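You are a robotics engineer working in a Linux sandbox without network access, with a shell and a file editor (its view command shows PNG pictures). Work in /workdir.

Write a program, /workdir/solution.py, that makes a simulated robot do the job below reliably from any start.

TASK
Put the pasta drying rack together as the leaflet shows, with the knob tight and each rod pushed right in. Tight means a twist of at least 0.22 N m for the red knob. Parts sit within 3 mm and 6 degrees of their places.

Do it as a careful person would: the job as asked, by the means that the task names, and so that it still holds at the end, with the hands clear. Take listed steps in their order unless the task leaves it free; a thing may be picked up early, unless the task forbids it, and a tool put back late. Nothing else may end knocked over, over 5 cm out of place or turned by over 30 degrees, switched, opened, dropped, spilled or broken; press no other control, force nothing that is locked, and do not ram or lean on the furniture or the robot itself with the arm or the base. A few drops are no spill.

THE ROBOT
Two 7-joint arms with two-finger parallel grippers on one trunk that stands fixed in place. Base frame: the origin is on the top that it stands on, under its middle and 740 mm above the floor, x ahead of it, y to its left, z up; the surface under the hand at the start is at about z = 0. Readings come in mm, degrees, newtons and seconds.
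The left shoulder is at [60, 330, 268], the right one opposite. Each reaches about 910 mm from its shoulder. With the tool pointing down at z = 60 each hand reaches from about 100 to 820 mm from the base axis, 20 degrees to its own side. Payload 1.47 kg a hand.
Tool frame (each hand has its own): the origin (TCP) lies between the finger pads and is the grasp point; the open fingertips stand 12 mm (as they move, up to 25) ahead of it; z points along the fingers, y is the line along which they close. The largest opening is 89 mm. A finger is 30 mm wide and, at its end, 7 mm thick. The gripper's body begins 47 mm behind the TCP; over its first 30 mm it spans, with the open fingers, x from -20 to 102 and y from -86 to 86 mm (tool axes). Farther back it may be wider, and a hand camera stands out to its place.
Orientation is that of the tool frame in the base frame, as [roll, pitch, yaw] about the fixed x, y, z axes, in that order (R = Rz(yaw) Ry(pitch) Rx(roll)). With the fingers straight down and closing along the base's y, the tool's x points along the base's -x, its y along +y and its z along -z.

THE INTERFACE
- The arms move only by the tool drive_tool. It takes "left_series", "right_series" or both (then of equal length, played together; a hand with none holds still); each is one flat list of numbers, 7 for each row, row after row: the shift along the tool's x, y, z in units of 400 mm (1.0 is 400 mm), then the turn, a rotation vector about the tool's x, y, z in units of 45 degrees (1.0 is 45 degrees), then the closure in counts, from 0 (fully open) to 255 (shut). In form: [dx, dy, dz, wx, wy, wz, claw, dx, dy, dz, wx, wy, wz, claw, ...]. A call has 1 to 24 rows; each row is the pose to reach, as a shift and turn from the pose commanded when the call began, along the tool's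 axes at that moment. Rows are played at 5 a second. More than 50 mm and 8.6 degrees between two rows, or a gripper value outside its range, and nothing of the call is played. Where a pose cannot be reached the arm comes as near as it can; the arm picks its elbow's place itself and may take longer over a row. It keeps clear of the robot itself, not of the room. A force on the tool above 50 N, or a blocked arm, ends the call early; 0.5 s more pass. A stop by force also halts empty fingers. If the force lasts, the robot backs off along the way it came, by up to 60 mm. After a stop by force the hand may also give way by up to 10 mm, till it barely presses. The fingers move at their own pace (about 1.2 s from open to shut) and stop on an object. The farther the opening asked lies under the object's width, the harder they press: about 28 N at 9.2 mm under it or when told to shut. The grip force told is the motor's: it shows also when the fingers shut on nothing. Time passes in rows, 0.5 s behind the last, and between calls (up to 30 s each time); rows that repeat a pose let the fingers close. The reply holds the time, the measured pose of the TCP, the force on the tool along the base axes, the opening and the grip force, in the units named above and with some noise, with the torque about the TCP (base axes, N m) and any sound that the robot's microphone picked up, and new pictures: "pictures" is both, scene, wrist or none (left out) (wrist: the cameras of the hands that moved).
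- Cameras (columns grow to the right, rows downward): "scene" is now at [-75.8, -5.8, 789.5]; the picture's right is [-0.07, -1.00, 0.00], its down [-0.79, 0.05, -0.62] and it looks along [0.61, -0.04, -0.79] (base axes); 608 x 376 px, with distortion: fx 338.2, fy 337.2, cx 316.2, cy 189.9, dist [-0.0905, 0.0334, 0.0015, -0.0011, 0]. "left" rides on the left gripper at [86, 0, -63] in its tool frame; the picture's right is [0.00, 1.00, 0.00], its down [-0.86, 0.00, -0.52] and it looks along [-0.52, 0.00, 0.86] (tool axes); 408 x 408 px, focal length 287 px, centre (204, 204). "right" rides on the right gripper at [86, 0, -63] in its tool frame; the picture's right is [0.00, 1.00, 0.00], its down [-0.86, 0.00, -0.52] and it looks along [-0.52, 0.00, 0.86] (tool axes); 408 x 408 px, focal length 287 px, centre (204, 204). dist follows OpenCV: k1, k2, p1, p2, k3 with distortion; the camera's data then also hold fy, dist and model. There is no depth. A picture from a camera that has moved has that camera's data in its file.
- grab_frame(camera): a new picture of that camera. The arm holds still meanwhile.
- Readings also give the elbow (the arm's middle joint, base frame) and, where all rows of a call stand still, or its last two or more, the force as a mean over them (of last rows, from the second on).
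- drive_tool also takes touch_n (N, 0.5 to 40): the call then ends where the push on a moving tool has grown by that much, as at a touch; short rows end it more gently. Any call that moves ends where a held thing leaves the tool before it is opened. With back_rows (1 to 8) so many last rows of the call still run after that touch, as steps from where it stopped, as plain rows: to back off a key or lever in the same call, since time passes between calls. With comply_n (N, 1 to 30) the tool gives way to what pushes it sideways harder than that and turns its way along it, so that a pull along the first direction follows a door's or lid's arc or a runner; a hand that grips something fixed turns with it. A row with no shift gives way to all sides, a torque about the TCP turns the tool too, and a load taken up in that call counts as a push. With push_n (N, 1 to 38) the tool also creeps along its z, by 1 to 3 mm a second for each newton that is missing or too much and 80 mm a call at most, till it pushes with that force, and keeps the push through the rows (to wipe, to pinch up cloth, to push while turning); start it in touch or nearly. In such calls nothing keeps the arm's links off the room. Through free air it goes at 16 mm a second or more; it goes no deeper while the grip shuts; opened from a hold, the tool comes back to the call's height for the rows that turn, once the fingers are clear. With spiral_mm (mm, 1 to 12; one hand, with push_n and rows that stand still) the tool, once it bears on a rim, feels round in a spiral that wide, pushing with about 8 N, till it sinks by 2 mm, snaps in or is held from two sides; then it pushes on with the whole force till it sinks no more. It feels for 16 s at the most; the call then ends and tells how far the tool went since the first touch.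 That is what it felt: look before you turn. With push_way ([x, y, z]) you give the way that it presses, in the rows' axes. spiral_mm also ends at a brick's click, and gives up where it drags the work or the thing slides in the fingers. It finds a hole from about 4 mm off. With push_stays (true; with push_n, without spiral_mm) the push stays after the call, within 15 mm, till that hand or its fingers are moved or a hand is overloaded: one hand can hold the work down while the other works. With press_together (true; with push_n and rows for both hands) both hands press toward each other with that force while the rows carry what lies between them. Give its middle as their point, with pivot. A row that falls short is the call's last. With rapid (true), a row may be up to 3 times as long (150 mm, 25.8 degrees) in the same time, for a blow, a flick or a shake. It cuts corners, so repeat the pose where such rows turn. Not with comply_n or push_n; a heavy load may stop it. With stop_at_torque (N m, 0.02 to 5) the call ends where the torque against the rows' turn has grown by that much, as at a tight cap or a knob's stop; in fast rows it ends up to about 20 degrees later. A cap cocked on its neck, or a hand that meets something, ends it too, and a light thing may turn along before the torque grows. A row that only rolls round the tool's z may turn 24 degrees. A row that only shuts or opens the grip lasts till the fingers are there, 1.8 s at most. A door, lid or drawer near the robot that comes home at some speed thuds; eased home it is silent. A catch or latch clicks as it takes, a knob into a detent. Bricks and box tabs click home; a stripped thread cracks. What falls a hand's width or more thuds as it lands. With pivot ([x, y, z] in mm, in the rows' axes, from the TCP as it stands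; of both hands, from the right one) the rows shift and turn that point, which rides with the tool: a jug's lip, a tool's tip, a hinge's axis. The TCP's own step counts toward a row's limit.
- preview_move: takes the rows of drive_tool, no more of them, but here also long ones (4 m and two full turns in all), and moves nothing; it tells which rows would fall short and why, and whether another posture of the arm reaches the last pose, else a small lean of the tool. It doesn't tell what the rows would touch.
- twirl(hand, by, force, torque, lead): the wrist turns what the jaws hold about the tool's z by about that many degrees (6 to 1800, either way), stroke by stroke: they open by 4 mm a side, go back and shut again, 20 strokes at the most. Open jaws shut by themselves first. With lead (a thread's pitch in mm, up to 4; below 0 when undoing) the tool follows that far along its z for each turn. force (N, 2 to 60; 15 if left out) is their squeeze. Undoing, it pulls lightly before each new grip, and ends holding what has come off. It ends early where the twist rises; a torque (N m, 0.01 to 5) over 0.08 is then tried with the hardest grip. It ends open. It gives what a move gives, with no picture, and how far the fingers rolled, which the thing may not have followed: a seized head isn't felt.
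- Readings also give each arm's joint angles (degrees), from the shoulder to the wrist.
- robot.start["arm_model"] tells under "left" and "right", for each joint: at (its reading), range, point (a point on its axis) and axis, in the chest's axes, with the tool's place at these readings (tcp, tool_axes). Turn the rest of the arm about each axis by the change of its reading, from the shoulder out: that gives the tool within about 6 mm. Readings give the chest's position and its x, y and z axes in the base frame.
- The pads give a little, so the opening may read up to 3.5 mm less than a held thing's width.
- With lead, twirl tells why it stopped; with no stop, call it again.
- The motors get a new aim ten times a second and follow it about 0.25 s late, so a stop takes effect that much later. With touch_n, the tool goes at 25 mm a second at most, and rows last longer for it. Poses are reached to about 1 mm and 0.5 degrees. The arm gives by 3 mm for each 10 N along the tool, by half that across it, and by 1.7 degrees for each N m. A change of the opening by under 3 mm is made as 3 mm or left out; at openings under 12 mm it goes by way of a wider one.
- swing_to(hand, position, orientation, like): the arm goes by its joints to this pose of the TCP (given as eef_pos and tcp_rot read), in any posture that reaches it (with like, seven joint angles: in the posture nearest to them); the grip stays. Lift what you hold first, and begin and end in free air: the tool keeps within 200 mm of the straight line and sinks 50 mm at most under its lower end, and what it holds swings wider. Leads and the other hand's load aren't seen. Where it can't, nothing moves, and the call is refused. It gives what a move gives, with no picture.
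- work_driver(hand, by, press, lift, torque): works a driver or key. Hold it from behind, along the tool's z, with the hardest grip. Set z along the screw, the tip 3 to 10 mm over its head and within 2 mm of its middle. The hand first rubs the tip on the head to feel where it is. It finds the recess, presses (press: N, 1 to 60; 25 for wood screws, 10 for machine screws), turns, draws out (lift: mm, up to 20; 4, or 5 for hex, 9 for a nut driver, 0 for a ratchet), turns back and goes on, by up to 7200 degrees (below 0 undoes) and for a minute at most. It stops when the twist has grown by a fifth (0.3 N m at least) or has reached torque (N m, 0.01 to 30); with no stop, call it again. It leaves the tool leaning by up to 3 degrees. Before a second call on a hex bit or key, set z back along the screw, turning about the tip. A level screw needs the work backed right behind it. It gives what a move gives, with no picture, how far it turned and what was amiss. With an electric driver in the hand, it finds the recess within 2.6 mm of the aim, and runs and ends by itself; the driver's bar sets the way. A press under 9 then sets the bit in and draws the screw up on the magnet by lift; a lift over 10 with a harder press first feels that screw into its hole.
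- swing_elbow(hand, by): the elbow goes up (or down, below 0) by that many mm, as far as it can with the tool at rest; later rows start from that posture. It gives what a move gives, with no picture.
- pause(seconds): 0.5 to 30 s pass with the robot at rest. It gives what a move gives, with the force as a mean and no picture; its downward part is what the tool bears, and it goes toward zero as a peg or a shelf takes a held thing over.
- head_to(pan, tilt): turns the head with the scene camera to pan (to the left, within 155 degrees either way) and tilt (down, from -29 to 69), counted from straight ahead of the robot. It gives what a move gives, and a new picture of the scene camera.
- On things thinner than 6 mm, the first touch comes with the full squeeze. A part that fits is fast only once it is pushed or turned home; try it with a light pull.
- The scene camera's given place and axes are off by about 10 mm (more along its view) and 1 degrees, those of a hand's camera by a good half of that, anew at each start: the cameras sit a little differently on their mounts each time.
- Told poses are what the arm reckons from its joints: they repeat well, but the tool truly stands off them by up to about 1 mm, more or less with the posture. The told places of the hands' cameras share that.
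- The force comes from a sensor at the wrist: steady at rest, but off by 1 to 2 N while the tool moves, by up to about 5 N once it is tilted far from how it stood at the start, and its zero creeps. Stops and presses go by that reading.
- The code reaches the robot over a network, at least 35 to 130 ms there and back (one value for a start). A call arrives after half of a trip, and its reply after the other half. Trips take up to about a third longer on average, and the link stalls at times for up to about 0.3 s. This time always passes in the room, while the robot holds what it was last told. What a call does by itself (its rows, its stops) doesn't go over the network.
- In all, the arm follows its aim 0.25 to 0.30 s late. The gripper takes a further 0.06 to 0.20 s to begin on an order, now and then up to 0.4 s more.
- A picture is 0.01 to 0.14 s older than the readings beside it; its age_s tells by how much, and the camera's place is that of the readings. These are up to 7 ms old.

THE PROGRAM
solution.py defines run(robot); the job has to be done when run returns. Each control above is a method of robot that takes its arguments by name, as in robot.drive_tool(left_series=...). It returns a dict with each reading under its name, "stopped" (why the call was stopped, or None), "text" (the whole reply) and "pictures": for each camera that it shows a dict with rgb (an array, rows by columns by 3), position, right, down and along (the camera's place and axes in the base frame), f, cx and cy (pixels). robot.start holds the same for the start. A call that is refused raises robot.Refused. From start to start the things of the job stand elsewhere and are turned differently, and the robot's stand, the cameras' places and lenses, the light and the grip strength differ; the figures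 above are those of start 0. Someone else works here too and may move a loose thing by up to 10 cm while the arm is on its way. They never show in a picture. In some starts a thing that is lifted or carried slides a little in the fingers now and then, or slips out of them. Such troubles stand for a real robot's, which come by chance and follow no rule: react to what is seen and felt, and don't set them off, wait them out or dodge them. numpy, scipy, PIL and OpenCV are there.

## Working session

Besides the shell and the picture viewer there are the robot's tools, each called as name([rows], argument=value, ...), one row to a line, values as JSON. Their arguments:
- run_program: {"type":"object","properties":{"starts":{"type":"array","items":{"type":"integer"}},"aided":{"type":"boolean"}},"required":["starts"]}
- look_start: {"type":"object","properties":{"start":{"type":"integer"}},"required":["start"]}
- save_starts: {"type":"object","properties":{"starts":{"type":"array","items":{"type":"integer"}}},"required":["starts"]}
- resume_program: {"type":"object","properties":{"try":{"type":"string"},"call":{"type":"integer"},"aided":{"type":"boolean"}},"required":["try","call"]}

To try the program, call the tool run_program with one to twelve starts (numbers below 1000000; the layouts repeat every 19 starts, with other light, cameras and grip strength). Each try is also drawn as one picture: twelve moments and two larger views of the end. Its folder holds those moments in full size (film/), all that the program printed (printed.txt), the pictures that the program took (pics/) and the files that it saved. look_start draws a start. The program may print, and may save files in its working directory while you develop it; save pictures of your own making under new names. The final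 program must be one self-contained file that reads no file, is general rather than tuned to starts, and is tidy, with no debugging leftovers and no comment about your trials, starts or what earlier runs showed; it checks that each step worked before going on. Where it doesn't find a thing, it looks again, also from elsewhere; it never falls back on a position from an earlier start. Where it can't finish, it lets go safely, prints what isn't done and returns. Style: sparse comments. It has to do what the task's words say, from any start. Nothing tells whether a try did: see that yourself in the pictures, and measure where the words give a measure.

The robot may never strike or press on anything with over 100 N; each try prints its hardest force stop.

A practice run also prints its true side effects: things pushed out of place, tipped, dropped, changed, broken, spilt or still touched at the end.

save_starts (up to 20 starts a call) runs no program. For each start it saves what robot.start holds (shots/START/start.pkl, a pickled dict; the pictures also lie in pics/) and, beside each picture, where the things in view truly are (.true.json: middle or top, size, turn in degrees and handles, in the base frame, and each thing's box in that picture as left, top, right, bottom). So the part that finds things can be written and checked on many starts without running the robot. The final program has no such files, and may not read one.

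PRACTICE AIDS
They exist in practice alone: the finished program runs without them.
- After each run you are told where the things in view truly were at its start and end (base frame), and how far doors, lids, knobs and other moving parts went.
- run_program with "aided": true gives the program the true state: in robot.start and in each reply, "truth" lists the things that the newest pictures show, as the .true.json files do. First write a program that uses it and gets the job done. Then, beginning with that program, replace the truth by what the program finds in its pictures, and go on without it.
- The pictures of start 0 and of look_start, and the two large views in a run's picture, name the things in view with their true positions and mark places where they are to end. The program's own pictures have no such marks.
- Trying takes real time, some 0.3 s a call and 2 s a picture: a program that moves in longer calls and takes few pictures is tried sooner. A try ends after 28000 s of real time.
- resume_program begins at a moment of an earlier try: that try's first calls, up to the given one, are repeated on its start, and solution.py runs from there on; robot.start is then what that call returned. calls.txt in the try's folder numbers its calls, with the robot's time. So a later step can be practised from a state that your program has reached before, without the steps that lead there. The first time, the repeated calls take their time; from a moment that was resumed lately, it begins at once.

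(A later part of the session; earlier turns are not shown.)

```bash
cd /workdir; cat src/i_handle.py
```

```text
# ---------------------------------------------------------------- taking and placing

HOVER = 65.0
IN_HAND, SLID = (1.5, 0.5, 1.5, 1.0, 2.5, 1.5), (5, 0.7, 5, 1.5, 9, 2)
Way = namedtuple('Way', 'cost grasp track lying')


class Handler(Survey):
    """Takes parts, carries them and feels them into their places."""

    @property
    def rack(self):
        """The mounted parts but for the rods, each after its base."""
        return [part for part in self.parts.values() if part.seat is not None and part not in self.rods]

    def reach_costs(self, arm, part, grasps, seats, away):
        """For each grasp, the least cost of holding the part at one of the seats and away from it."""
        tools = [seat @ g.T for g in grasps for seat in seats]
        room = arm.room(gripper_balls(grasps[0].width + 8, grasps[0].width), [part], [])
        costs = np.full(len(grasps), np.inf)
        for cost, k, _ in arm.postures([[shift(*away) @ T, T] for T in tools], np.zeros(len(tools)), room, 1.0, 0)[::-1]:
            costs[k // len(seats)] = cost
        return costs

    def ways_to_take(self, arm, part, seats, away):
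        """The ways of taking the part so that it can be brought to a seat, best first."""
        ways = []
        for kind in {(g.opening, g.width) for g in part.grasps}:
            picks = [(g, part.T @ flip) for g in part.grasps for flip in part.flips]
            picks = [(g, T) for g, T in picks if (g.opening, g.width) == kind and (T @ g.T)[2, 2] < -0.3]
            if not picks:
                continue
            routes = [[T @ g.T @ shift(z=-HOVER), T @ g.T, shift(z=40) @ T @ g.T] for g, T in picks]
            options = arm.postures(routes, [g.cost for g, _ in picks], arm.room(gripper_balls(*kind), [part], []), 1.0, 0.5)
            numbers = list(dict.fromkeys(k for _, k, _ in options))[:40]
            if numbers:
                later = dict(zip(numbers, self.reach_costs(arm, part, [picks[k][0] for k in numbers], seats, away)))
                ways += [Way(cost + later[k], picks[k][0], track, picks[k][1]) for cost, k, track in options if later.get(k, np.inf) < np.inf]
        return sorted(ways, key=lambda way: way.cost)

    def take(self, choices, seats, away):
        """Picks up a part by the best of the choices (arm, part). Returns the arm."""
        for arm in self.arms.values():
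            if arm.load:
                return arm
        plans = [(arm, part, self.ways_to_take(arm, part, seats, away)) for arm, part in choices]
        plans = [plan for plan in plans if plan[2]]
        if not plans:
            raise Failed(f'the {choices[0][1].name} cannot be reached')
        arm, part, ways = min(plans, key=lambda p: p[2][0].cost + np.linalg.norm(p[0].chain.shoulder - p[1].T[:3, 3]) / 100)
        arm.make_room(ways)
        arm.open_to(ways[0].grasp.opening)
        way = arm.follow(ways)
        grasp, part.T = way.grasp, way.lying
        if grasp.opening != ways[0].grasp.opening:
            arm.open_to(grasp.opening)
        score = locate([self.look(arm.hand)], part, (1.5, 1.5, 0.6, 1, 1, 2), self.bodies, tries=600)
        note(f'take {part.name}: {arm.hand} cost {way.cost:.1f} w{grasp.width} tilt {180 - lean(arm.T):.0f} seen {score:.2f}', gap(part.T, way.lying))  #DEV
        if score < 0.5:
            raise self.lose(part)
        goal = part.T @ grasp.T
        arm.drive(goal @ shift(z=-45))
        if arm.drive(goal, 5, touch_n=5) and apart(arm.T, goal)[0] > 2.5:
            note('touched on the way', gap(arm.T, goal))  #DEV
            arm.drive(goal @ shift(z=-HOVER))
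            raise self.lose(part)
        arm.open_to(0)
        part.origin, part.T, part.hand, part.held_width = part.T, inv(arm.T) @ part.T, arm.hand, grasp.width
        arm.check_hold()
        arm.slide(40 * EZ, 10)
        self.see_load(arm, [self.look(arm.hand)])
        return arm

    def see_load(self, arm, views):
        """Finds the held part in the fingers, where it may have slid. Returns the share of its edges found."""
        part, before, found = arm.load, arm.load.T, []
        for doubt, tries, toll in ((IN_HAND, 1000, 0), (SLID, 5000, 0.05)):
            part.T = before
            found.append((locate(views, part, doubt, self.bodies, tries=tries) - toll, part.T))
        score, part.T = max(found, key=lambda f: f[0])
        note(f' width {arm.width} in hand {found[0][0]:.2f} {found[1][0]:.2f}', gap(part.T, before))  #DEV
        return score

    def bring(self, arm, seats, heights):
        """Carries the part to above the seat that suits the arm best. Returns that seat's number and the postures."""
        routes = [[shift(z=z) @ seat @ inv(arm.load.T) for z in heights] for seat in seats]
        room = arm.room(gripper_balls(arm.width + 8, arm.width), other=[])
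        options = arm.postures(routes, np.zeros(len(routes)), room, -1.0)
        arm.make_room(options)
        return arm.follow(options)[1:]

    def put_down(self, arm, places):
        part = arm.load
        place = places[self.bring(arm, places, (45, 3))[0]]
        self.see_load(arm, [self.look(arm.hand)])
        if not arm.drive(shift(z=12) @ place @ inv(part.T), 6, touch_n=5):
            arm.slide(-18 * EZ, 2, touch_n=3)
        note(' put down', gap(part.at(self.tools), place))  #DEV
        arm.let_go()

    def blurs(self, arm, poses, track, spot, axis, also=()):
        """For each pose of this arm: how unsure the offset of the other hand's load from the axis would be left.

        The pictures from that pose, from the poses in `also` and from the other hand count."""
        holder, across = arm.other, np.eye(3) - np.outer(axis, axis)
        groups = [holder.load], [b for b in self.rack if np.linalg.norm(apply(b.T, b.shape.middle) - spot) < b.shape.radius + 50]
        tools = {**self.tools, holder.hand: holder.chain.tcp(track[1])[0]}

        def sharpness(hand, T):
            sight = Sight(HAND_LENS, T @ HAND_CAMERA, hand, {**tools, hand: T}, *self.screens(hand, {**tools, hand: T}, False))
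            return np.array([sum(sight.sharpness(b, self.bodies, spot) for b in group) for group in groups])

        known = sharpness(holder.hand, tools[holder.hand]) + sum(sharpness(arm.hand, T) for T in also) + 0.2 * np.eye(3)
        return [np.trace(across @ np.linalg.inv(known + sharpness(arm.hand, T)).sum(0)) for T in poses]

    def watch(self, arm, spot, track, axis=EZ, also=()):
        """Brings this arm's camera to where it best shows the other's load at the spot."""
        ways = [(d, a, t, roll) for d in (180, 250) for a in range(0, 360, 20) for t in (12, 30, 50, 70, 85) for roll in (0, 180)]
        poses = [gaze(spot, *way) for way in ways]
        arm.open_to(OPEN)
        options = arm.postures([[T] for T in poses], np.zeros(len(ways)), arm.room(other=track), 10, 0.3)[:300]
        numbers = list({option[1] for option in options})
        blur = dict(zip(numbers, self.blurs(arm, [poses[k] for k in numbers], track, spot, axis, also)))
        _, k, _ = arm.follow(sorted(options, key=lambda option: option[0] + 4 * np.log(blur[option[1]])))
        note(f' watch {ways[k]} blur {np.sqrt(blur[k]):.2f}')  #DEV

    def both(self, arm):
        return [self.look(arm.hand), self.look(arm.other.hand)]

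    def measure(self, views, extra=None):
        """Fits the rack, and any extra bodies (body: doubt), to the views. Returns the supports."""
        foot = self.rack[0]
        doubts = {**{part: part.play for part in self.rack}, **(extra or {})}
        slacks = [(0.25, 0.08)] + [(1.0, 0.15)] * (len(views) - 1)
        before = {b: b.T for b in doubts}  #DEV
        found = fit(views, doubts, self.bodies, slacks, (4, 3, 2, 2), {foot: upright(*foot.T[:3, 3], heading(foot.T[:3, 0]))})
        shares, visible = np.array([found[part] for part in self.rack]).T
        note(f'   {shares @ visible / max(visible.sum(), 1):.2f}/{visible.sum():.0f}:', ' '.join(f'{b.name[:4]} {found[b].share:.2f}' for b in doubts), *[gap(b.T, before[b]) for b in (self.rack[-1], *(extra or ()))][:3])  #DEV
        if shares @ visible <= 0.42 * visible.sum():
            raise Failed('the rack is not where it was')
        return found

    def line_up(self, arm, goal, earlier=()):
        """Brings the held part to the pose that `goal` gives for the rack as last seen, looking again after each move."""
        part, score = arm.load, 0
        for _ in range(5):
            views = [*self.both(arm), *earlier]
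            if support(views, part, self.bodies).share < max(score - 0.15, 0.3) or not score:
                if self.see_load(arm, views) < 0.3:
                    self.put_down(arm, [part.origin])
                    raise self.lose(part)
            score = self.measure(views, {part: IN_HAND})[part].share
            if apart(goal(), part.at(self.tools))[0] < 1.8:
                break
            arm.drive(goal() @ inv(part.T), 10)

    def feel_in(self, arm, mouth, point, depth, fit_within, push):
        """Dabs the held part round the pose where it begins to engage, along its z, till it sinks in by the depth."""
        goal, out = mouth @ inv(arm.load.T), mouth[:3, 2]
        point = apply(arm.load.T, point)
        places = np.mgrid[-3:3.1:0.2, -3:3.1:0.2].reshape(2, -1).T @ mouth[:3, :2].T
        belief = 1 / (1 + (places ** 2).sum(1) / 1.5) ** 2
        near = np.exp(-((places[:, None] - places) ** 2).sum(2) / 0.4)
        scale = fit_within / 0.6
        for _ in range(7):
            arm.settle(shift(*(scale * places[(near @ belief).argmax()] + 3 * out)) @ goal, out, point, fit_within / 2)
            if not arm.slide(-(3 + depth) * out, 1.4, touch_n=push):
                return True
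            missed = apply(arm.T, point) - apply(goal, point)
            note('  dab', missed, arm.force)  #DEV
            belief *= 1 - 0.9 * np.exp(-(np.cross(places - missed / scale, out) ** 2).sum(1) ** 2 / 0.2)
            arm.slide(max(3 - missed @ out, 3) * out)
        arm.slide(25 * out, 10)
        return False

    def team_up(self, arm, options, holds, costs, skip, sweeps=(0,)):
        """The arm goes to its best option that leaves the other a hold on the rack. Its wrist may roll by the sweeps.

        Returns the option's number and postures, and the other arm's options."""
        aide, post, plans = arm.other, self.parts['post'], []
        routes = [[post.T @ g.T @ shift(z=-HOVER), post.T @ g.T] for g in holds]
        tool = gripper_balls(holds[0].opening, holds[0].width)
        for cost, k, track in options:
            if len(plans) < 8 and sum(plan[1] == k for plan in plans) < 2:
                taken = [q + sweep * np.eye(7)[6] for q in track for sweep in sweeps]
                helps = aide.postures(routes, costs, aide.room(tool, skip, taken), 5, 0.3)
                if helps:
                    plans.append((cost + helps[0][0], k, track, helps))
        plans.sort(key=lambda plan: plan[0])
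        arm.make_room(plans)
        return arm.follow(plans)[1:]

    def take_hold(self, arm, options, holds, earlier):
        """Grips the rack by one of the holds. The earlier view helps to find it."""
        post = self.parts['post']
        arm.open_to(holds[0].opening)
        hold = holds[arm.follow(options)[1]]
        note(' team', arm.other.T[:3, 2], 'aide', arm.T[:3, 2], f'{heading(arm.T[:3, 0]):.0f}')  #DEV
        self.measure([self.look(arm.hand), earlier])
        stopped = arm.drive(post.T @ hold.T, 5, touch_n=4)
        if not stopped:
            arm.settle(post.T @ hold.T, -arm.T[:3, 2], within=0.5)
            arm.open_to(0)
        note(' hold', stopped, arm.width, arm.force)  #DEV
        if stopped or abs(arm.width - hold.width) > 4:
            arm.let_go()
            raise Failed('the rack could not be held')

    # -------- after a mishap

    def view_rack(self):
        free = [arm for arm in self.arms.values() if not arm.load]
        spot, views = apply(self.rack[0].T, (0, 0, 150 if len(self.rack) > 2 else 20)), []
        for arm, aside in zip(free * 2, (50, 50 if len(free) > 1 else 125)):
            views += self.look_at(arm, spot, 320, around(self.ahead - arm.chain.side * aside), (55, 40, 70))
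        return views

    def find_rack(self):
        """Looks at the rack from two sides, and searches for it if it has moved. Returns the views."""
        foot, old, views = self.rack[0], self.rack[0].T, self.view_rack()
        try:
            self.measure(views)
        except Failed:
            foot.T = old
            self.find_again(foot)
            foot.T = min((foot.T @ spin for spin in spins(4)), key=lambda T: apart(T, old)[1])
            views = self.view_rack()
            self.measure(views)
        return views

    def find_part(self, part, views):
        """Looks for a lost part in or over the seat that it was meant for, and on the table."""
        last, best = part.T, (0.45, None)
        if part.aim and np.linalg.norm((last - part.aim[0].T @ part.aim[1])[:3, 3]) < part.aim[2] + 70:
            base, seat, run = part.aim
            for z in np.arange(0, run + 4, 8):
                part.T = base.T @ seat @ shift(z=z)
                score = locate(views, part, (2, 2, 3, 3, 3, 3 if part in self.rods else 25), self.bodies, [(1, 0.15)] * len(views), 2000)
                best = max(best, (score, part.T), key=lambda b: b[0])
            note(f'{part.name} on the rack {best[0]:.2f}', *([] if best[1] is None else [gap(best[1], base.T @ seat)]))  #DEV
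        if best[0] < 0.68:
            try:
                part.T = last
                return self.find_again(part)
            except Failed:
                if best[1] is None:
                    raise
        part.T = best[1]
        self.add(part)

    def recover(self):
        for arm in self.arms.values():
            if not arm.load and arm.claw == 255:
                arm.let_go()
        views = self.find_rack() if self.rack else []
        for part in self.parts.values():
            if part not in self.bodies:
                self.find_part(part, views)
```

```bash
cd /workdir; cat src/j_build.py src/z_run.py
```

```text
# ---------------------------------------------------------------- the leaflet's steps

# Heights over the seat: where the part is clear of the rack, where its hole or tenon engages, where it is let go
# and up to where it counts as on. The play is how far it may sit off its seat.
Fit = namedtuple('Fit', 'part base seat clear entry drop proud play')
LOOSE = (0.35, 0.35, 0.3, 0.2, 0.2, 2.5)
STACK = [
    Fit('arched foot', 'notched foot', turn(EZ, 90), 12, 12, 0, 2.5, (0.5, 0.5, 0.2, 0.1, 0.1, 1)),
    Fit('post', 'arched foot', shift(z=1), 23, 23, 0, 2.5, (0.4, 0.4, 0.3, 0.3, 0.3, 2.5)),
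    Fit('pale hub', 'post', shift(z=160), 107.5, 91.3, 12, 2.5, LOOSE),
    Fit('collar', 'post', shift(z=198), 69.5, 53.3, 2, 2.5, LOOSE),
    Fit('dark hub', 'post', shift(z=214), 53.5, 37.3, 0, 2.5, LOOSE),
    Fit('washer', 'post', shift(z=252), 15.5, 15.5, 3.5, 2.5, LOOSE),
    Fit('knob', 'post', shift(z=254.5), 13, 13, 5, 9.5, (0.3, 0.3, 4, 0.5, 0.5, 3))]
# Where the rods belong, opposite ones in turn.
BORES = [(hub, turn(EZ, first + 90 * k) @ shift(HUB_R - BORE_DEPTH + ROD_HALF, 0, BORE_Z) @ turn(EY, 90))
         for hub, first in FIRST_BORE.items() for k in (0, 2, 1, 3)]
DROOP = shift(z=-65) @ turn(EY, 2) @ shift(z=65)
IN_BORE = (1.5, 3.5, 3, 2.5, 1, 0.01)
TWIST, PROUD = 0.3, 2.2


class Builder(Handler):
    """Puts the rack together."""

    def __init__(self, robot):
        super().__init__(robot)
        self.done, self.filled = set(), {}

    def either_arm(self, part):
        return [(arm, part) for arm in self.arms.values()]

    def choose_site(self):
        """Where on the table the crossed feet have most room, near the middle of both arms' reach."""
        foot = self.parts['notched foot']
        things = [b for b in self.bodies if b is not foot and b not in self.trays]
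        points = np.concatenate([apply(b.T, b.shape.skin) for b in things])
        tree = cKDTree(points[points[:, 2] < 60, :2])
        rim = np.array([(x, y, 0) for x in np.linspace(-110, 110, 9) for y in (-22, 0, 22)])
        rim = np.r_[rim, apply(turn(EZ, 90), rim)]
        centres = apply(self.leaflet.T, [(x, y, 0) for x in range(160, 280, 6) for y in range(-240, 240, 3)]) * [1, 1, 0]
        best = []
        for yaw in range(0, 90, 3):
            points = centres[:, None] + apply(turn(EZ, yaw), rim)
            free = tree.query(points[..., :2], distance_upper_bound=60)[0] - 15
            for tray in self.trays:
                free = np.minimum(free, (np.abs(apply(inv(tray.T), points)[..., :2]) - TRAY_HALF).max(-1))
            cost = 8 * np.exp(-free.min(1) / 6) + np.linalg.norm(centres - (475, 30, 0), axis=1) / 60
            best.append((cost.min(), upright(*centres[cost.argmin()], yaw)))
        note('site', min(best, key=lambda b: b[0])[1][:2, 3], heading(min(best, key=lambda b: b[0])[1][:3, 0]), min(b[0] for b in best))  #DEV
        return min(best, key=lambda b: b[0])[1]

    def set_foot(self):
        foot, site = self.parts['notched foot'], self.choose_site()
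        places = [site @ spin for spin in spins(4)]
        arm = self.take(self.either_arm(foot), places, 45 * EZ)
        self.put_down(arm, places)
        foot.T = upright(*foot.T[:2, 3], 0, heading(foot.T[:3, 0]))
        score = locate([self.look(arm.hand)], foot, (2, 2, 0.5, 0.05, 0.05, 2), self.bodies, tries=600)
        note(f' foot {score:.2f}', foot.T[:3, 3])  #DEV
        if score < 0.5:
            raise self.lose(foot)
        foot.seat, foot.play = np.eye(4), (1.5, 1.5, 0.3, 0.05, 0.05, 1)

    def sits(self, step):
        part = self.parts[step.part]
        off = inv(self.parts[step.base].T @ step.seat) @ part.T
        return not part.hand and np.hypot(*off[:2, 3]) < 2.5 and abs(off[2, 3]) < step.proud and lean(off) < 4

    def lower_on(self, step):
        """Sets a part on its base from above."""
        part, base = self.parts[step.part], self.parts[step.base]
        seats = [step.seat @ twin for twin in part.twins]
        arm = self.take(self.either_arm(part), [shift(z=step.drop) @ base.T @ s for s in seats], (step.clear + 40 - step.drop) * EZ)
        k, track = self.bring(arm, [base.T @ s for s in seats], (step.clear + 40, step.clear + 6, step.drop))

        def lifted(height):
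            return shift(z=height) @ base.T @ seats[k]

        self.watch(arm.other, apply(base.T @ step.seat, (0, 0, step.entry + 5)), track)
        for _ in range(2):
            self.line_up(arm, lambda: lifted(step.clear + 6))
            if self.feel_in(arm, lifted(step.entry), (0, 0, 0), 3.5, 0.6, 3):
                break
        else:
            raise Failed(f'the {part.name} does not go on')
        arm.slide((step.drop + 2 - step.entry) * EZ, 2.5, touch_n=4)
        note(' down', bool(self.state['stopped']), gap(part.at(self.tools), lifted(0)), arm.force)  #DEV
        arm.let_go()
        if step.part != 'knob':
            part.T = lifted(0)
        if self.measure(self.both(arm), {part: (1, 1, 3, 2, 2, 3)})[part].share < 0.36:
            raise self.lose(part)

    def fit_part(self, number):
        step = STACK[number]
        part, base = self.parts[step.part], self.parts[step.base]
        part.aim = base, step.seat, step.clear
        if not self.sits(step):
            self.lower_on(step)
        note(' off', gap(inv(base.T @ step.seat) @ part.T, np.eye(4)))  #DEV
        if not self.sits(step):
            raise self.lose(part)
        part.mount(base, min((step.seat @ twin for twin in part.twins), key=lambda s: apart(base.T @ s, part.T)[1]))
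        part.play = step.play

    def tighten(self):
        """One hand holds the pale hub while the other screws the knob down."""
        knob, post = self.parts['knob'], self.parts['post']
        arm = min(self.arms.values(), key=lambda a: np.linalg.norm(a.chain.shoulder - knob.T[:3, 3]) + 100 * (a.hand == 'left'))

        def tools():
            return [post.T @ shift(z=knob.place[2, 3]) @ pinch((0, 0, 20), yaw, 0, 9, 34, 46).T for yaw in range(0, 360, 20)]

        arm.open_to(56)
        options = arm.postures([[T @ shift(z=-HOVER), T] for T in tools()], np.zeros(18), arm.room(skip=self.rack, other=[]), 5, 0.3)
        options.sort(key=lambda option: option[0] + abs(option[2][0][6]) / 40)
        k, _, helps = self.team_up(arm, options, SIDE_HOLDS, [g.cost for g in SIDE_HOLDS], [self.parts['pale hub']], range(0, 360, 30))
        self.take_hold(arm.other, helps, SIDE_HOLDS, self.look(arm.hand))
        self.measure(self.both(arm))
        if arm.drive(tools()[k], 5, touch_n=4):
            arm.let_go()
            raise Failed('the knob could not be gripped')
        arm.settle(tools()[k], EZ)
        arm.open_to(46)
        for _ in range(8):
            stopped = self.call('twirl', hand=arm.hand, by=900, force=15, torque=TWIST, lead=1.0)['stopped'] or ''
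            note(' twirl', stopped, self.state.get('fingers rolled'), f'{(arm.T - tools()[k])[2, 3]:.1f}', arm.width, arm.force)  #DEV
            if 'rose to the torque' in stopped:
                break
        arm.let_go()
        views, knob.place = self.both(arm), knob.seat
        locate(views, knob, knob.play, self.bodies)
        self.measure(views)
        note(' knob', gap(knob.place, knob.seat))  #DEV
        arm.other.let_go(-HOVER * arm.other.T[:3, 2])
        if 'rose to the torque' not in stopped or (knob.place - knob.seat)[2, 3] > 3:
            raise Failed('the knob does not get tight')
        knob.play = LOOSE

    def rod_choices(self):
        """The arm that is nearer to the rods leaves the other those it can reach."""
        loose = [rod for rod in self.rods if rod.seat is None]
        far = max(self.arms.values(), key=lambda a: np.linalg.norm(a.chain.shoulder - loose[0].T[:3, 3]))
        loose.sort(key=lambda rod: np.linalg.norm(far.chain.shoulder - rod.T[:3, 3]))
        return [(far, loose[0]), (far.other, loose[-1])]

    def insert(self, hub, bore):
        """One hand holds the rack by its top while the other slides a rod into the bore."""
        post, seats, out = self.parts['post'], [bore @ spin for spin in spins(12)], (hub.T @ bore)[:3, 2]
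        arm = self.take(self.rod_choices(), [hub.T @ s for s in seats], 55 * out)
        rod, aide, mouth = arm.load, arm.other, apply(hub.T @ bore, (0, 0, -50))
        rod.aim = hub, bore @ DROOP, BORE_DEPTH - 6
        tools = [hub.T @ s @ inv(rod.T) for s in seats]
        routes = [[shift(*55 * out) @ T, shift(*28 * out) @ T, T, T @ shift(z=-50)] for T in tools]
        options = arm.postures(routes, [1.5 * (1 + T[2, 2]) for T in tools], arm.room(gripper_balls(24, 10), other=[]), 5, 0.3)
        if not options:
            self.put_down(arm, [rod.origin])
            raise self.lose(rod)
        costs = [g.cost for g in TOP_HOLDS] + 2 * np.log(self.blurs(aide, [post.T @ g.T for g in TOP_HOLDS], options[0][2], mouth, out))
        k, track, helps = self.team_up(arm, options, TOP_HOLDS, costs, [*self.rack, *self.filled.values(), rod])
        self.watch(aide, mouth, track, out, [post.T @ TOP_HOLDS[helps[0][1]].T])
        views = self.both(arm)
        self.see_load(arm, views)
        self.measure(views, {rod: IN_HAND})
        self.take_hold(aide, helps, TOP_HOLDS, views[1])

        def drawn(length):
            return hub.T @ seats[k] @ shift(z=length)

        self.line_up(arm, lambda: drawn(BORE_DEPTH + 7), views[1:])
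        if not self.feel_in(arm, drawn(BORE_DEPTH), (0, 0, -ROD_HALF), 12, 1.3, 6):
            raise Failed('a rod does not go in')
        arm.slide(-20 * out, 1.4, touch_n=4)
        note(' in', bool(self.state['stopped']), (inv(drawn(0)) @ rod.at(self.tools))[:3, 3], arm.force)  #DEV
        proud = (inv(drawn(0)) @ rod.at(self.tools))[2, 3]
        arm.let_go()
        rod.T = hub.T @ bore @ DROOP @ shift(z=max(proud, 0))
        found = self.measure(self.both(arm), {rod: (2, 2, 1.5, 1, 1, 1.5)})
        aide.let_go()
        if found[rod].share < 0.4:
            raise self.lose(rod)
        return rod

    def fit_rod(self, number):
        hub, bore = self.parts[BORES[number][0]], BORES[number][1]
        tips = {rod: apply(inv(hub.T @ bore) @ rod.T, (0, 0, -ROD_HALF)) + ROD_HALF * EZ for rod in self.rods if not rod.hand}
        rod = next((r for r, tip in tips.items() if np.hypot(*tip[:2]) < 4 and abs(tip[2]) < BORE_DEPTH - 4), None) or self.insert(hub, bore)
        rod.mount(hub, bore @ DROOP)
        note(' sits', gap(inv(bore) @ rod.place, np.eye(4)))  #DEV
        self.filled[number] = rod

    def pressing(self, rod):
        """The way out along a rod, how far it stands proud, and tool poses with the edge of the shut fingers at its end."""
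        home = rod.base.T @ rod.seat
        out, end = unit(home[:3, 2] * [1, 1, 0]), apply(rod.T, ROD_HALF * EZ)
        poses = [shift(*end) @ turn(out, roll) @ grip(15 * out, heading(out) + side, 0, 14, 0, 0).T for side in (0, 180) for roll in (0, 25, -25)]
        return out, (end - apply(home, ROD_HALF * EZ)) @ out, poses

    def press_home(self, pair):
        """Both hands push two opposite rods to the bottom of their bores at once."""
        arms, ends, outs, ways = list(self.arms.values()), {}, {}, {}

        def options(arm, rod, other):
            out, _, poses = self.pressing(rod)
            routes = [[shift(*(12 * out + 45 * EZ)) @ T, shift(*12 * out) @ T, shift(*-10 * out) @ T] for T in poses]
            return arm.postures(routes, [0, 1, 1] * 2, arm.room(gripper_balls(0), [rod], other), 5, 0.3)

        def cost(rods):
            return sum(min((option[0] for option in options(arm, rod, [])), default=99) for arm, rod in zip(arms, rods))

        for arm, rod, other in zip(arms, min(pair, pair[::-1], key=cost), ([], None)):
            outs[arm], proud, poses = self.pressing(rod)
            ways[arm] = -(18 + proud) * outs[arm]
            arm.open_to(0)
            choices = options(arm, rod, other)
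            if other is not None:
                arm.make_room(choices)
            ends[arm] = shift(*8 * outs[arm]) @ poses[arm.follow(choices)[1]]
        if any(arm.drive(ends[arm], 5, touch_n=4) for arm in arms):
            raise Failed('the way to the end of a rod is blocked')
        stopped = self.slide_both(ways, 1.4, touch_n=6)
        span = sum(apply(arm.T, (0, 0, finger_tip(0) - 14)) @ outs[arm] for arm in arms)
        note(f' pressed {bool(stopped)} span {span:.1f}', [a.force for a in arms])  #DEV
        self.slide_both({arm: 12 * out for arm, out in outs.items()}, 3)
        self.slide_both({arm: 45 * EZ for arm in arms}, 15)
        for arm in arms:
            arm.open_to(OPEN)
        if not stopped or span > 2 * (HUB_R - BORE_DEPTH + 2 * ROD_HALF + 15) + 5:
            raise Failed('two rods do not go right in')

    def see_rods(self):
        """Measures the rack and its rods. One that is gone from its bore has to be put in again."""
        views = self.find_rack()
        for number, rod in self.filled.items():
            if locate(views, rod, IN_BORE, self.bodies, [(0.5, 0.1)] * len(views), 1000) < 0.4:
                rod.place, rod.base, rod.seat = rod.T, None, None
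                self.done.remove((self.fit_rod, number))
                del self.filled[number]
                raise self.lose(rod)
        self.measure(views, dict.fromkeys(self.rods, IN_BORE))
        note(' final', np.array([self.pressing(rod)[1] for rod in self.filled.values()]))  #DEV

    def inspect(self):
        self.see_rods()
        for k in range(0, len(BORES), 2):
            pair = self.filled[k], self.filled[k + 1]
            if max(self.pressing(rod)[1] for rod in pair) > PROUD:
                self.press_home(pair)
                self.see_rods()

    def pending(self):
        """The steps that are not done, in the leaflet's order: name, and method with arguments."""
        steps = [('finding the parts', (self.survey,)), ('placing the notched foot', (self.set_foot,))]
        steps += [(f'fitting the {step.part}', (self.fit_part, k)) for k, step in enumerate(STACK)]
        steps.append(('tightening the knob', (self.tighten,)))
        steps += [(f'putting in rod {k + 1}', (self.fit_rod, k)) for k in range(len(BORES))]
        steps.append(('making sure that all rods are right in', (self.inspect,)))
        return [step for step in steps if step[1] not in self.done]

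    def build(self):
        """Does the steps in turn. After a mishap it looks round and tries again, a little differently."""
        mishaps, troubled = Counter(), False
        while self.pending():
            name, step = self.pending()[0]
            self.dither = 1.5 * mishaps[name]
            begin(self, name)  #DEV
            try:
                if (self.survey,) in self.done and (troubled or not set(self.parts.values()) <= set(self.bodies)):
                    self.recover()
                troubled = False
                step[0](*step[1:])
                self.done.add(step)
            except (Failed, self.robot.Refused):
                mishap_note(self)  #DEV
                mishaps[name] += 1
                troubled = True
                if mishaps[name] > 6:
                    raise

    def clear_away(self):
        """Sets down what is still held and takes both hands away from the rack."""
        troubles, self.dither = (Failed, self.robot.Refused), 0.0
        for arm in self.arms.values():
            with suppress(*troubles):
                if not arm.load and arm.claw == 255:
                    arm.let_go()
        for arm in self.arms.values():
            with suppress(*troubles):
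                if arm.load:
                    self.put_down(arm, [arm.load.origin])
            with suppress(*troubles):
                if arm.load:
                    arm.slide(-arm.T[2, 3] * EZ, 5, touch_n=3)
                    arm.let_go()
            with suppress(*troubles):
                arm.park()
def run(robot):
    job = Builder(robot)
    job = dev_job(job)  #DEV
    try:
        job.build()
        print('The rack is together, with the knob tight and all eight rods pushed in.')
    except (Failed, robot.Refused) as reason:
        print(f'Stopped, because {reason}. Not done: {", ".join(name for name, _ in job.pending())}.')
    finally:
        job.clear_away()
```

```bash
cd /workdir; cat src/e_arm.py src/g_grasp.py
```

```text
# ---------------------------------------------------------------- the arms

OPEN = 88.8
HAND_CAMERA = shift(86.2, 0, -63.5) @ turn(EY, -31.2) @ turn(EZ, 90)
HAND_LENS = {'f': 287.0, 'cx': 204, 'cy': 204, 'rgb': np.empty((408, 408, 0))}


def gripper_balls(width, closing_to=None):
    """Balls (x, y, z, radius) in the tool frame. The fingertips advance as they close."""
    tip, balls = finger_tip(width if closing_to is None else closing_to), []
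    for k in (1, -1):
        balls += [(x, k * (width / 2 + 3.5), tip - z, 4.5) for x in (-11, -4, 4, 11) for z in (4.5, 12)]
        balls += [(x, k * (width / 2 + 7), tip - z, 8) for x in (-7.5, 7.5) for z in (21, 33)]
        balls += [(0, k * (width / 2 + 14), tip - 52, 17)]
    balls += [(0, k * (width / 2 + 20), -68, 22) for k in (1, -1)] + [(0, y, -69, 22) for y in (-18, 0, 18)]
    return np.array(balls + [(0, -14, -108, 42), (0, 14, -108, 42), (0, 0, -145, 42), (86, 0, -74, 24), (64, 0, -104, 18)])


class Arm:
    def __init__(self, cell, hand):
        self.cell, self.hand = cell, hand
        self.chain = Chain(cell.state, hand)
        self.claw, self.trail = 0, []

    def read(self, name):
        return np.array(self.cell.state[f'{self.hand}_{name}'], float)

    @property
    def T(self):
        return pose(Rotation.from_euler('xyz', self.read('tcp_rot'), degrees=True).as_matrix(), self.read('eef_pos'))

    @property
    def q(self):
        return self.read('joint angles')

    @property
    def width(self):
        return float(self.read('width'))

    @property
    def force(self):
        return self.read('contact_force')

    @property
    def other(self):
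        return self.cell.arms[HANDS[self.hand == 'left']]

    @property
    def load(self):
        return next((b for b in self.cell.bodies if b.hand == self.hand), None)

    # -------- room to move

    def balls(self, q, tool=None):
        """Centres (posture, ball, xyz) and radii of the arm and of the balls that its tool carries."""
        L = self.chain.links(q)
        links = L[:, self.chain.balls[:, 0].astype(int)]
        arm = np.einsum('nkij,kj->nki', links[..., :3, :3], self.chain.balls[:, 1:4]) + links[..., :3, 3]
        tool = gripper_balls(self.width) if tool is None else tool
        T = L[:, 6] @ self.chain.tool
        hand = tool[:, :3] @ T[:, :3, :3].transpose(0, 2, 1) + T[:, None, :3, 3]
        return np.concatenate([arm, hand], 1), np.r_[self.chain.balls[:, 4], tool[:, 3]]

    def laden(self):
        """The balls of the gripper and of what it holds."""
        tool = gripper_balls(self.width)
        if self.load is None:
            return tool
        points = apply(self.load.T, self.load.shape.skin)
        points = points[np.unique(np.round(points / 9), axis=0, return_index=True)[1]]
        return np.r_[tool, np.c_[points, np.full(len(points), 2.0)]]

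    def room(self, tool=None, skip=(), other=None, floor=0.0):
        """A function that gives each posture's least distance from the things, the table and the other arm.

        The other arm counts in the postures `other`; by default, as it stands."""
        tools, tool = self.cell.tools, self.laden() if tool is None else tool
        things = [b for b in self.cell.bodies if b.hand != self.hand and b not in skip and not (b.hand and other is not None)]
        tree = cKDTree(np.concatenate([apply(b.at(tools), b.shape.skin) for b in things] + [FIXTURES]))
        far = np.array([[0, 0, 1e4, 0]])
        for q in [self.other.q] if other is None else other:
            centres, radii = self.other.balls(q, None if self.other.load in skip else self.other.laden())
            far = np.r_[far, np.c_[centres[0], radii]]

        def clearance(q):
            centres, radii = self.balls(q, tool)
            radii[:len(self.chain.balls)] += 10
            free = np.minimum(tree.query(centres, distance_upper_bound=120)[0], centres[..., 2] - floor) - radii
            robot = np.array([(cdist(c, far[:, :3]) - far[:, 3]).min(1) for c in centres]) - radii
            return np.minimum(np.minimum(free, robot - 12).min(1), 50)
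        return clearance

    def seeds(self, T):
        chain = self.chain
        aim = -chain.side * heading(T[:3, 3] - 200 * T[:3, 2] - chain.shoulder)
        shapes = [(0, 15, 0), (70, -25, -60), (120, -45, -95), (-25, 35, 30), (25, 30, -35)]
        if self.cell.dither:
            shapes += [(a, -60 if abs(a) > 90 else 30, -a) for a in self.cell.rng.uniform(-175, 175, 8)]
        return np.array([self.q] + [(aim + a, b, c, 105, 0, 70, 0) for a, b, c in shapes])

    def postures(self, routes, costs, clearance, margin=8.0, travel=1.0):
        """For routes (lists of tool poses) the postures that follow them: (cost, route number, postures), best first."""
        routes = np.array(routes)
        q = np.concatenate([self.seeds(route[0]) for route in routes])
        number = np.repeat(np.arange(len(routes)), len(q) // len(routes))
        q = self.chain.solve(routes[number, 0], q, 14, True)[0]
        track, free = np.zeros((len(q), 0, 7)), np.full(len(q), 50.0)
        for k in range(routes.shape[1]):
            q, good = self.chain.solve(routes[number, k], q, 14)
            good &= self.chain.slack(q) > 7
            if good.any():
                free[good] = np.minimum(free[good], clearance(q[good]))
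            good &= free > margin
            track = np.concatenate([track, q[:, None]], 1)[good]
            q, number, free = q[good], number[good], free[good]
            if not good.any():
                return []
        strain = self.chain.strain(track.reshape(-1, 7)).reshape(len(q), -1).max(1)
        costs = costs + self.cell.rng.uniform(0, self.cell.dither, len(routes))
        cost = costs[number] + strain + 6 / (free - margin + 3)
        wrist = routes[number, 0] @ [0, 0, -200, 1]
        cost += np.maximum(80 - self.chain.side * wrist[:, 1], 0) / 60
        cost += travel * np.linalg.norm((track[:, 0] - self.q) * JOINT_WEIGHT, axis=1) / 150
        return [(cost[k], number[k], track[k]) for k in np.argsort(cost)]

    def path(self, goal, clearance, effort):
        """Postures that lead to the goal by straight swings of the joints, or None. Grows a tree from each end."""
        ends = np.array([self.q, goal])
        end_room = clearance(ends)

        def advance(a, b):
            centres = self.balls(np.linspace(a, b, 5))[0]
            q = np.linspace(a, b, int(np.linalg.norm(np.diff(centres, axis=0), axis=2).sum(0).max() / 10) + 3)
            away = np.linalg.norm((q[:, None] - ends) * JOINT_WEIGHT, axis=2)
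            need = np.minimum((end_room - 1.5 + 0.5 * away).min(1), 22)
            for k in range(0, len(q), 16):
                blocked = clearance(q[k:k + 16]) < need[k:k + 16]
                if blocked.any():
                    return q[max(k + blocked.argmax() - 3, 0)]
            return b

        rng, hints = np.random.default_rng(effort), [goal]
        for back, up in ((0, 80), (0, 160), (100, 40), (80, 240)):
            for q, T in zip(ends, self.chain.tcp(ends)):
                raised, good = self.chain.solve(shift(*(back * unit((self.chain.shoulder - T[:3, 3]) * [1, 1, 0]) + up * EZ)) @ T, q)
                hints += list(raised[good])
        hints += self.trail[:-9:-1]
        trees = [[[ends[0]]], [[ends[1]]]]
        for n in range(effort):
            tips = np.array([way[-1] for tree in trees for way in tree])
            target = hints[n // 2] if n < 2 * len(hints) else tips[rng.integers(len(tips))] + rng.normal(size=7) * rng.uniform(5, 40)
            target = np.clip(target, self.chain.low + 5, self.chain.high - 5)
            for tree in trees[::(-1) ** n]:
                way = min(tree, key=lambda w: np.linalg.norm((w[-1] - target) * JOINT_WEIGHT))
                target = advance(way[-1], target)
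                tree.append(way + [target])
            if np.array_equal(trees[0][-1][-1], trees[1][-1][-1]):
                way, short = trees[0][-1] + trees[1][-1][::-1], []
                while len(way) > 1:
                    way = way[next(k for k in range(len(way) - 1, 0, -1) if k == 1 or np.array_equal(advance(way[0], way[k]), way[k])):]
                    short.append(way[0])
                return short
        return None

    # -------- moving

    def check_hold(self):
        part = self.load
        if part and abs(self.width - part.held_width + 1.5) > 4:
            part.T, part.hand = part.at(self.cell.tools), None
            raise self.cell.lose(part)

    def act(self, name, **arguments):
        """Makes a move. Returns why it stopped short, if it did."""
        stopped = self.cell.call(name, **arguments)['stopped']
        self.check_hold()
        return stopped

    def swing(self, goal):
        """One straight swing of the joints, halved where the tool would stray too far for a single call."""
        places = self.chain.tcp(np.linspace(self.q, goal, 9))[:, :3, 3]
        stray = np.linalg.norm(places - np.linspace(places[0], places[-1], 9), axis=1).max()
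        if stray > 130 or places[:, 2].min() < min(places[0, 2], places[-1, 2]) - 30:
            self.swing((self.q + goal) / 2)
            return self.swing(goal)
        self.trail.append(self.q)
        T = self.chain.tcp(goal)[0]
        angles = Rotation.from_matrix(T[:3, :3]).as_euler('xyz', degrees=True)
        stopped = self.act('swing_to', hand=self.hand, position=T[:3, 3].tolist(), orientation=angles.tolist(), like=goal.tolist())
        if stopped:
            raise Failed(f'the {self.hand} arm was stopped: {stopped}')

    def back_off(self):
        """Draws the tool straight out of a narrow place, by the way that leaves it most room."""
        clearance, T = self.room(floor=TRAY_Z), self.T
        now = clearance(self.q[None])[0]
        if now > 22:
            return
        ways = [unit(EZ * up - T[:3, 2] * back) * length for length in (40, 80, 120) for up, back in ((1, 0), (1, 1), (0, 1))]
        q, good = self.chain.solve(np.array([shift(*(s * way)) @ T for way in ways for s in np.linspace(0.1, 1, 10)]), np.tile(self.q, (90, 1)))
        free = np.where(good, clearance(q), -99).reshape(len(ways), -1)
        worth = np.minimum(free[:, -1], 26) + 4 * np.minimum(free.min(1) - now + 1, 0) - np.linalg.norm(ways, axis=1) / 100
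        if worth.max() > now:
            self.drive(shift(*ways[worth.argmax()]) @ T, 15)

    def follow(self, options):
        """Swings to the start of the best option that there is a way to. Returns that option."""
        if options:
            self.back_off()
        for option, effort in [(option, 70) for option in options[:4]] + [(option, 700) for option in options[:9:4]]:
            way = self.path(option[2][0], self.room(floor=TRAY_Z), effort)
            if way is not None:
                try:
                    for q in way:
                        self.swing(q)
                    return option
                except self.cell.robot.Refused:
                    continue
        raise Failed(f'the {self.hand} arm finds no way')

    def go(self, poses, costs, margin=20.0, other=None):
        """Swings to the best of these tool poses."""
        return self.follow(self.postures([[T] for T in poses], costs, self.room(other=other), margin))

    def park(self):
        places = [self.chain.shoulder + (x, self.chain.side * y, z) for x, y, z in ((340, 90, 130), (380, 0, 200), (300, 170, 100))]
        if min(np.linalg.norm(self.T[:3, 3] - p) for p in places) > 20:
            poses = [from_above(*p, yaw) for p in places for yaw in range(0, 360, 45)]
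            self.go(poses, np.arange(len(poses)) // 8)

    def make_room(self, options, tool=None):
        """Parks the other arm if it stands near the best option's postures."""
        if options and self.room(tool, self.cell.bodies, floor=-100)(options[0][2]).min() < 30:
            self.other.park()

    def row(self, goal):
        d = gap(inv(self.T) @ goal, np.eye(4))
        return np.r_[d[:3] / 400, d[3:] / 45]

    def series(self, rows):
        return {f'{self.hand}_series': [float(v) for row in rows for v in (*row, self.claw)]}

    def play(self, rows, **options):
        return self.act('drive_tool', **self.series(rows), **options)

    def drive(self, goal, step=25.0, turn_step=7.0, **options):
        """Moves the tool straight to the goal."""
        for _ in range(12):
            distance, angle = apart(goal, self.T)
            n = int(max(distance / step, angle / turn_step)) + 1
            stopped = self.play(np.linspace(0, self.row(goal), n + 1)[1:25], **options)
            if stopped or n <= 24:
                return stopped
        return 'it does not get there'

    def slide(self, way, step=25.0, **options):
        return self.drive(shift(*way) @ self.T, step, **options)

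    def settle(self, goal, back, point=(0, 0, 0), within=0.3):
        """Brings a point of the tool exactly to its place at the goal.

        The arm ignores steps under a millimetre, so each try comes in afresh from the side `back`."""
        if apart(goal, self.T)[0] > 15 or apart(goal, self.T)[1] > 4:
            self.drive(goal, 12, 4)
        for _ in range(5):
            miss = apply(goal, point) - apply(self.T, point)
            if np.linalg.norm(np.cross(miss, back)) < within and abs(miss @ back) < 1 and apart(goal, self.T)[1] < 0.6:
                break
            self.play([self.row(shift(*3 * back) @ goal), self.row(goal)])

    def open_to(self, width):
        self.claw = int(round(np.clip(255 * (1 - width / OPEN), 0, 255)))
        self.play(np.zeros((2, 6)))

    def let_go(self, way=None):
        """Opens the fingers a little and draws them away, by default straight back."""
        part = self.load
        if part:
            part.T, part.hand = part.at(self.cell.tools), None
        self.open_to(self.width + 14)
        self.slide(-50 * self.T[:3, 2] if way is None else way, 10, touch_n=8)


JOINT_WEIGHT = np.array([1.0, 1.3, 0.8, 1.0, 0.6, 0.6, 0.35])
# In plan: the head's mast, and a fence before the wall and the sideboard at the table's right end.
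FENCE = [(x, y) for x in (-60, 0, 60) for y in (-50, 50)] + [
    p for ends in (((-300, -430), (-70, -430)), ((-30, -470), (-30, -690)), ((-30, -690), (420, -690))) for p in np.linspace(*ends, 14)]
FIXTURES = np.array([(x, y, z) for x, y in FENCE for z in range(0, 900, 30)], float)


class Cell:
    """The robot, its last readings and what is known of the things. Dither varies the arms' choices on a retry."""

    def __init__(self, robot):
        self.robot, self.state, self.bodies = robot, dict(robot.start), []
        self.arms = {hand: Arm(self, hand) for hand in HANDS}
        self.mounts = {hand: HAND_CAMERA for hand in HANDS}
        self.rng, self.dither = np.random.default_rng(0), 0.0

    def call(self, name, **arguments):
        reply = getattr(self.robot, name)(**arguments)
        self.state.update(reply)
        return reply

    @property
    def tools(self):
        return {hand: arm.T for hand, arm in self.arms.items()}

    def lose(self, part):
        """Notes that the part has to be looked for, and gives the exception that says so."""
        self.bodies.remove(part)
        return Failed(f'the {part.name} is not where it should be')

    def slide_both(self, ways, step, **options):
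        """Shifts both tools at once (arm: way)."""
        n = min(int(max(np.linalg.norm(way) for way in ways.values()) / step) + 1, 24)
        for arm, way in ways.items():
            options.update(arm.series(np.linspace(0, arm.row(shift(*way) @ arm.T), n + 1)[1:]))
        return self.call('drive_tool', **options)['stopped']

    def screens(self, hand, tools, links=True):
        """What of the robot may hide things from this hand's camera: fingers, and balls for the rest."""
        balls = []
        for arm in self.arms.values():
            if arm.hand != hand:
                gripper = gripper_balls(arm.width)
                centres, radii = arm.balls(arm.q, gripper[:0])
                balls += list(np.c_[centres[0], radii]) * links
                balls += [ball for ball in np.c_[apply(tools[arm.hand], gripper[:, :3]), gripper[:, 3]] if ball[3] > 17.5]
        return [(finger_shape(arm.width), tools[arm.hand]) for arm in self.arms.values()], balls

    def view(self, picture, hand=None):
        if hand:
            camera = self.tools[hand] @ self.mounts[hand]
        else:
            axes = Rotation.from_matrix(np.column_stack([picture[k] for k in ('right', 'down', 'along')]))
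            camera = pose(axes.as_matrix(), picture['position'])
        return View(picture, camera, hand, self.tools, *self.screens(hand, self.tools))

    def look(self, camera):
        picture = self.call('grab_frame', camera=camera)['pictures'][camera]
        return self.view(picture, camera if camera in HANDS else None)


def gaze(target, distance, azimuth, tilt, roll=0.0):
    """The tool pose whose camera looks at the target, heading along azimuth and tilted up from straight down."""
    camera = shift(*target) @ turn(EZ, azimuth) @ turn(EY, 180 - tilt) @ turn(EZ, 90 + roll) @ shift(z=-distance)
    return camera @ inv(HAND_CAMERA)


def from_above(x, y, z, yaw):
    """The tool pointing down, its camera looking towards the heading yaw."""
    return upright(x, y, z, yaw) @ turn(EY, 180)


# ---------------------------------------------------------------- grasps

Grasp = namedtuple('Grasp', 'T width opening cost')


def grip(point, yaw, pitch, beyond, width, opening, cost=0.0):
    """A grasp with the fingertips beyond a point of the part. The camera's side heads along yaw and is raised by pitch."""
    T = shift(*point) @ turn(EZ, yaw) @ turn(EY, -pitch) @ turn(EX, 180) @ shift(z=beyond - finger_tip(width))
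    return Grasp(T, width, opening, cost)


def pinch(point, yaw, pitch, below, width, opening, cost=0.0):
    """A grip from above that ends `below` the point. Pitched, it reaches there with the fingers' lower corners."""
    cos, sin = np.cos(np.radians(pitch)), abs(np.sin(np.radians(pitch)))
    tips = apply(turn(EZ, yaw), (np.sign(pitch) * cos * (15 - 2.5 / max(sin, 1 / 6)), 0, 15 * sin - below))
    return grip(point + tips, yaw, pitch, 0, width, opening, cost + abs(pitch) / 12)


def sideways(point, pitches, width, opening):
    """Grasps for a round part that has tipped over."""
    return [grip(point, yaw, k * pitch, 8, width, opening, 4 + pitch / 12) for yaw in range(0, 360, 30) for pitch in pitches for k in (1, -1)]


def foot_grasps():
    """Beside the notch, with the camera over the hole."""
    return [pinch((44 * k, 0, 12), 90 + 90 * k, pitch, 8, 44, 62) for k in (1, -1) for pitch in (0, 15, -15, 30, -30)]


def post_grasps():
    """Across two flats of the shaft, slanted so that the post can be stood up."""
    grasps = []
    for yaw in range(0, 360, 90):
        for slant, cost in ((45, 0), (55, 0.3), (65, 1), (80, 3), (100, 5), (120, 6)):
            for k in (1, -1):
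                T = shift(z=POST_SHOULDER + 32) @ turn(EZ, yaw) @ turn(EY, -k * slant) @ turn(EX, 180) @ shift(z=-14)
                grasps.append(Grasp(T, 15.2, 36, cost + (k < 0)))
    return grasps


def hub_grasps():
    grasps = [pinch((0, 0, 32), yaw, pitch, 5, 34, 56, pitch != 0) for yaw in range(0, 360, 15) for pitch in (0, 25, -25, 40, -40)]
    grasps += [pinch((0, 0, 13), yaw, pitch, 9, 72, OPEN, 4) for yaw in range(0, 360, 30) for pitch in (0, 25, -25, 45, -45)]
    return grasps + sideways((0, 0, 13), (70, 115), 72, OPEN)


def collar_grasps():
    grasps = [pinch((0, 0, 8), yaw, pitch, 5, 34, 56) for yaw in range(0, 360, 15) for pitch in (0, 15, -15, 30, -30, 45)]
    return grasps + sideways((0, 0, 16), (70,), 34, 56)


def washer_grasps():
    return [pinch((0, 0, 0), yaw, pitch, 3, 34, 52) for yaw in range(0, 360, 30) for pitch in (0, 15, -15, 30, -30)]


def knob_grasps():
    grasps = [pinch((0, 0, 20), yaw, pitch, 9, 34, 56, 2 * (pitch != 0)) for yaw in range(0, 360, 30) for pitch in (0, 25, -25, 45, -45)]
    return grasps + sideways((0, 0, 21), (70, 115), 34, 56)


def rod_grasps():
    """For a rod that lies with its x down: on the half that stays outside, short of the rail; or shallow, off the table."""
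    grasps = [pinch((16 - pitch / 3, 0, 0), 0, pitch, 9, 10, 26) for pitch in (0, -20, 20)]
    grasps += [pinch((x, 0, 0), 0, 0, 3.4, 10, 22, 8) for x in (16, 30, 0)]
    return [g._replace(T=turn(EY, -90) @ g.T) for g in grasps]


# The other hand's holds on the rack, in the post's frame: on the pale hub's rim, or over knob, washer and boss.
SIDE_HOLDS = [grip((0, 0, POST_SHOULDER + 13), yaw, pitch, 14, 72, OPEN, cost)
              for yaw in range(0, 360, 20) for pitch, cost in ((85, 0), (70, 0.3), (-85, 0), (-70, 0.3))]
TOP_HOLDS = [grip((0, 0, 258), yaw, pitch, beyond, 34, 56, abs(pitch) / 60)
             for yaw in range(0, 360, 30) for pitch, beyond in ((0, 15), (25, 9.5), (-25, 9.5), (-45, 6))]
```

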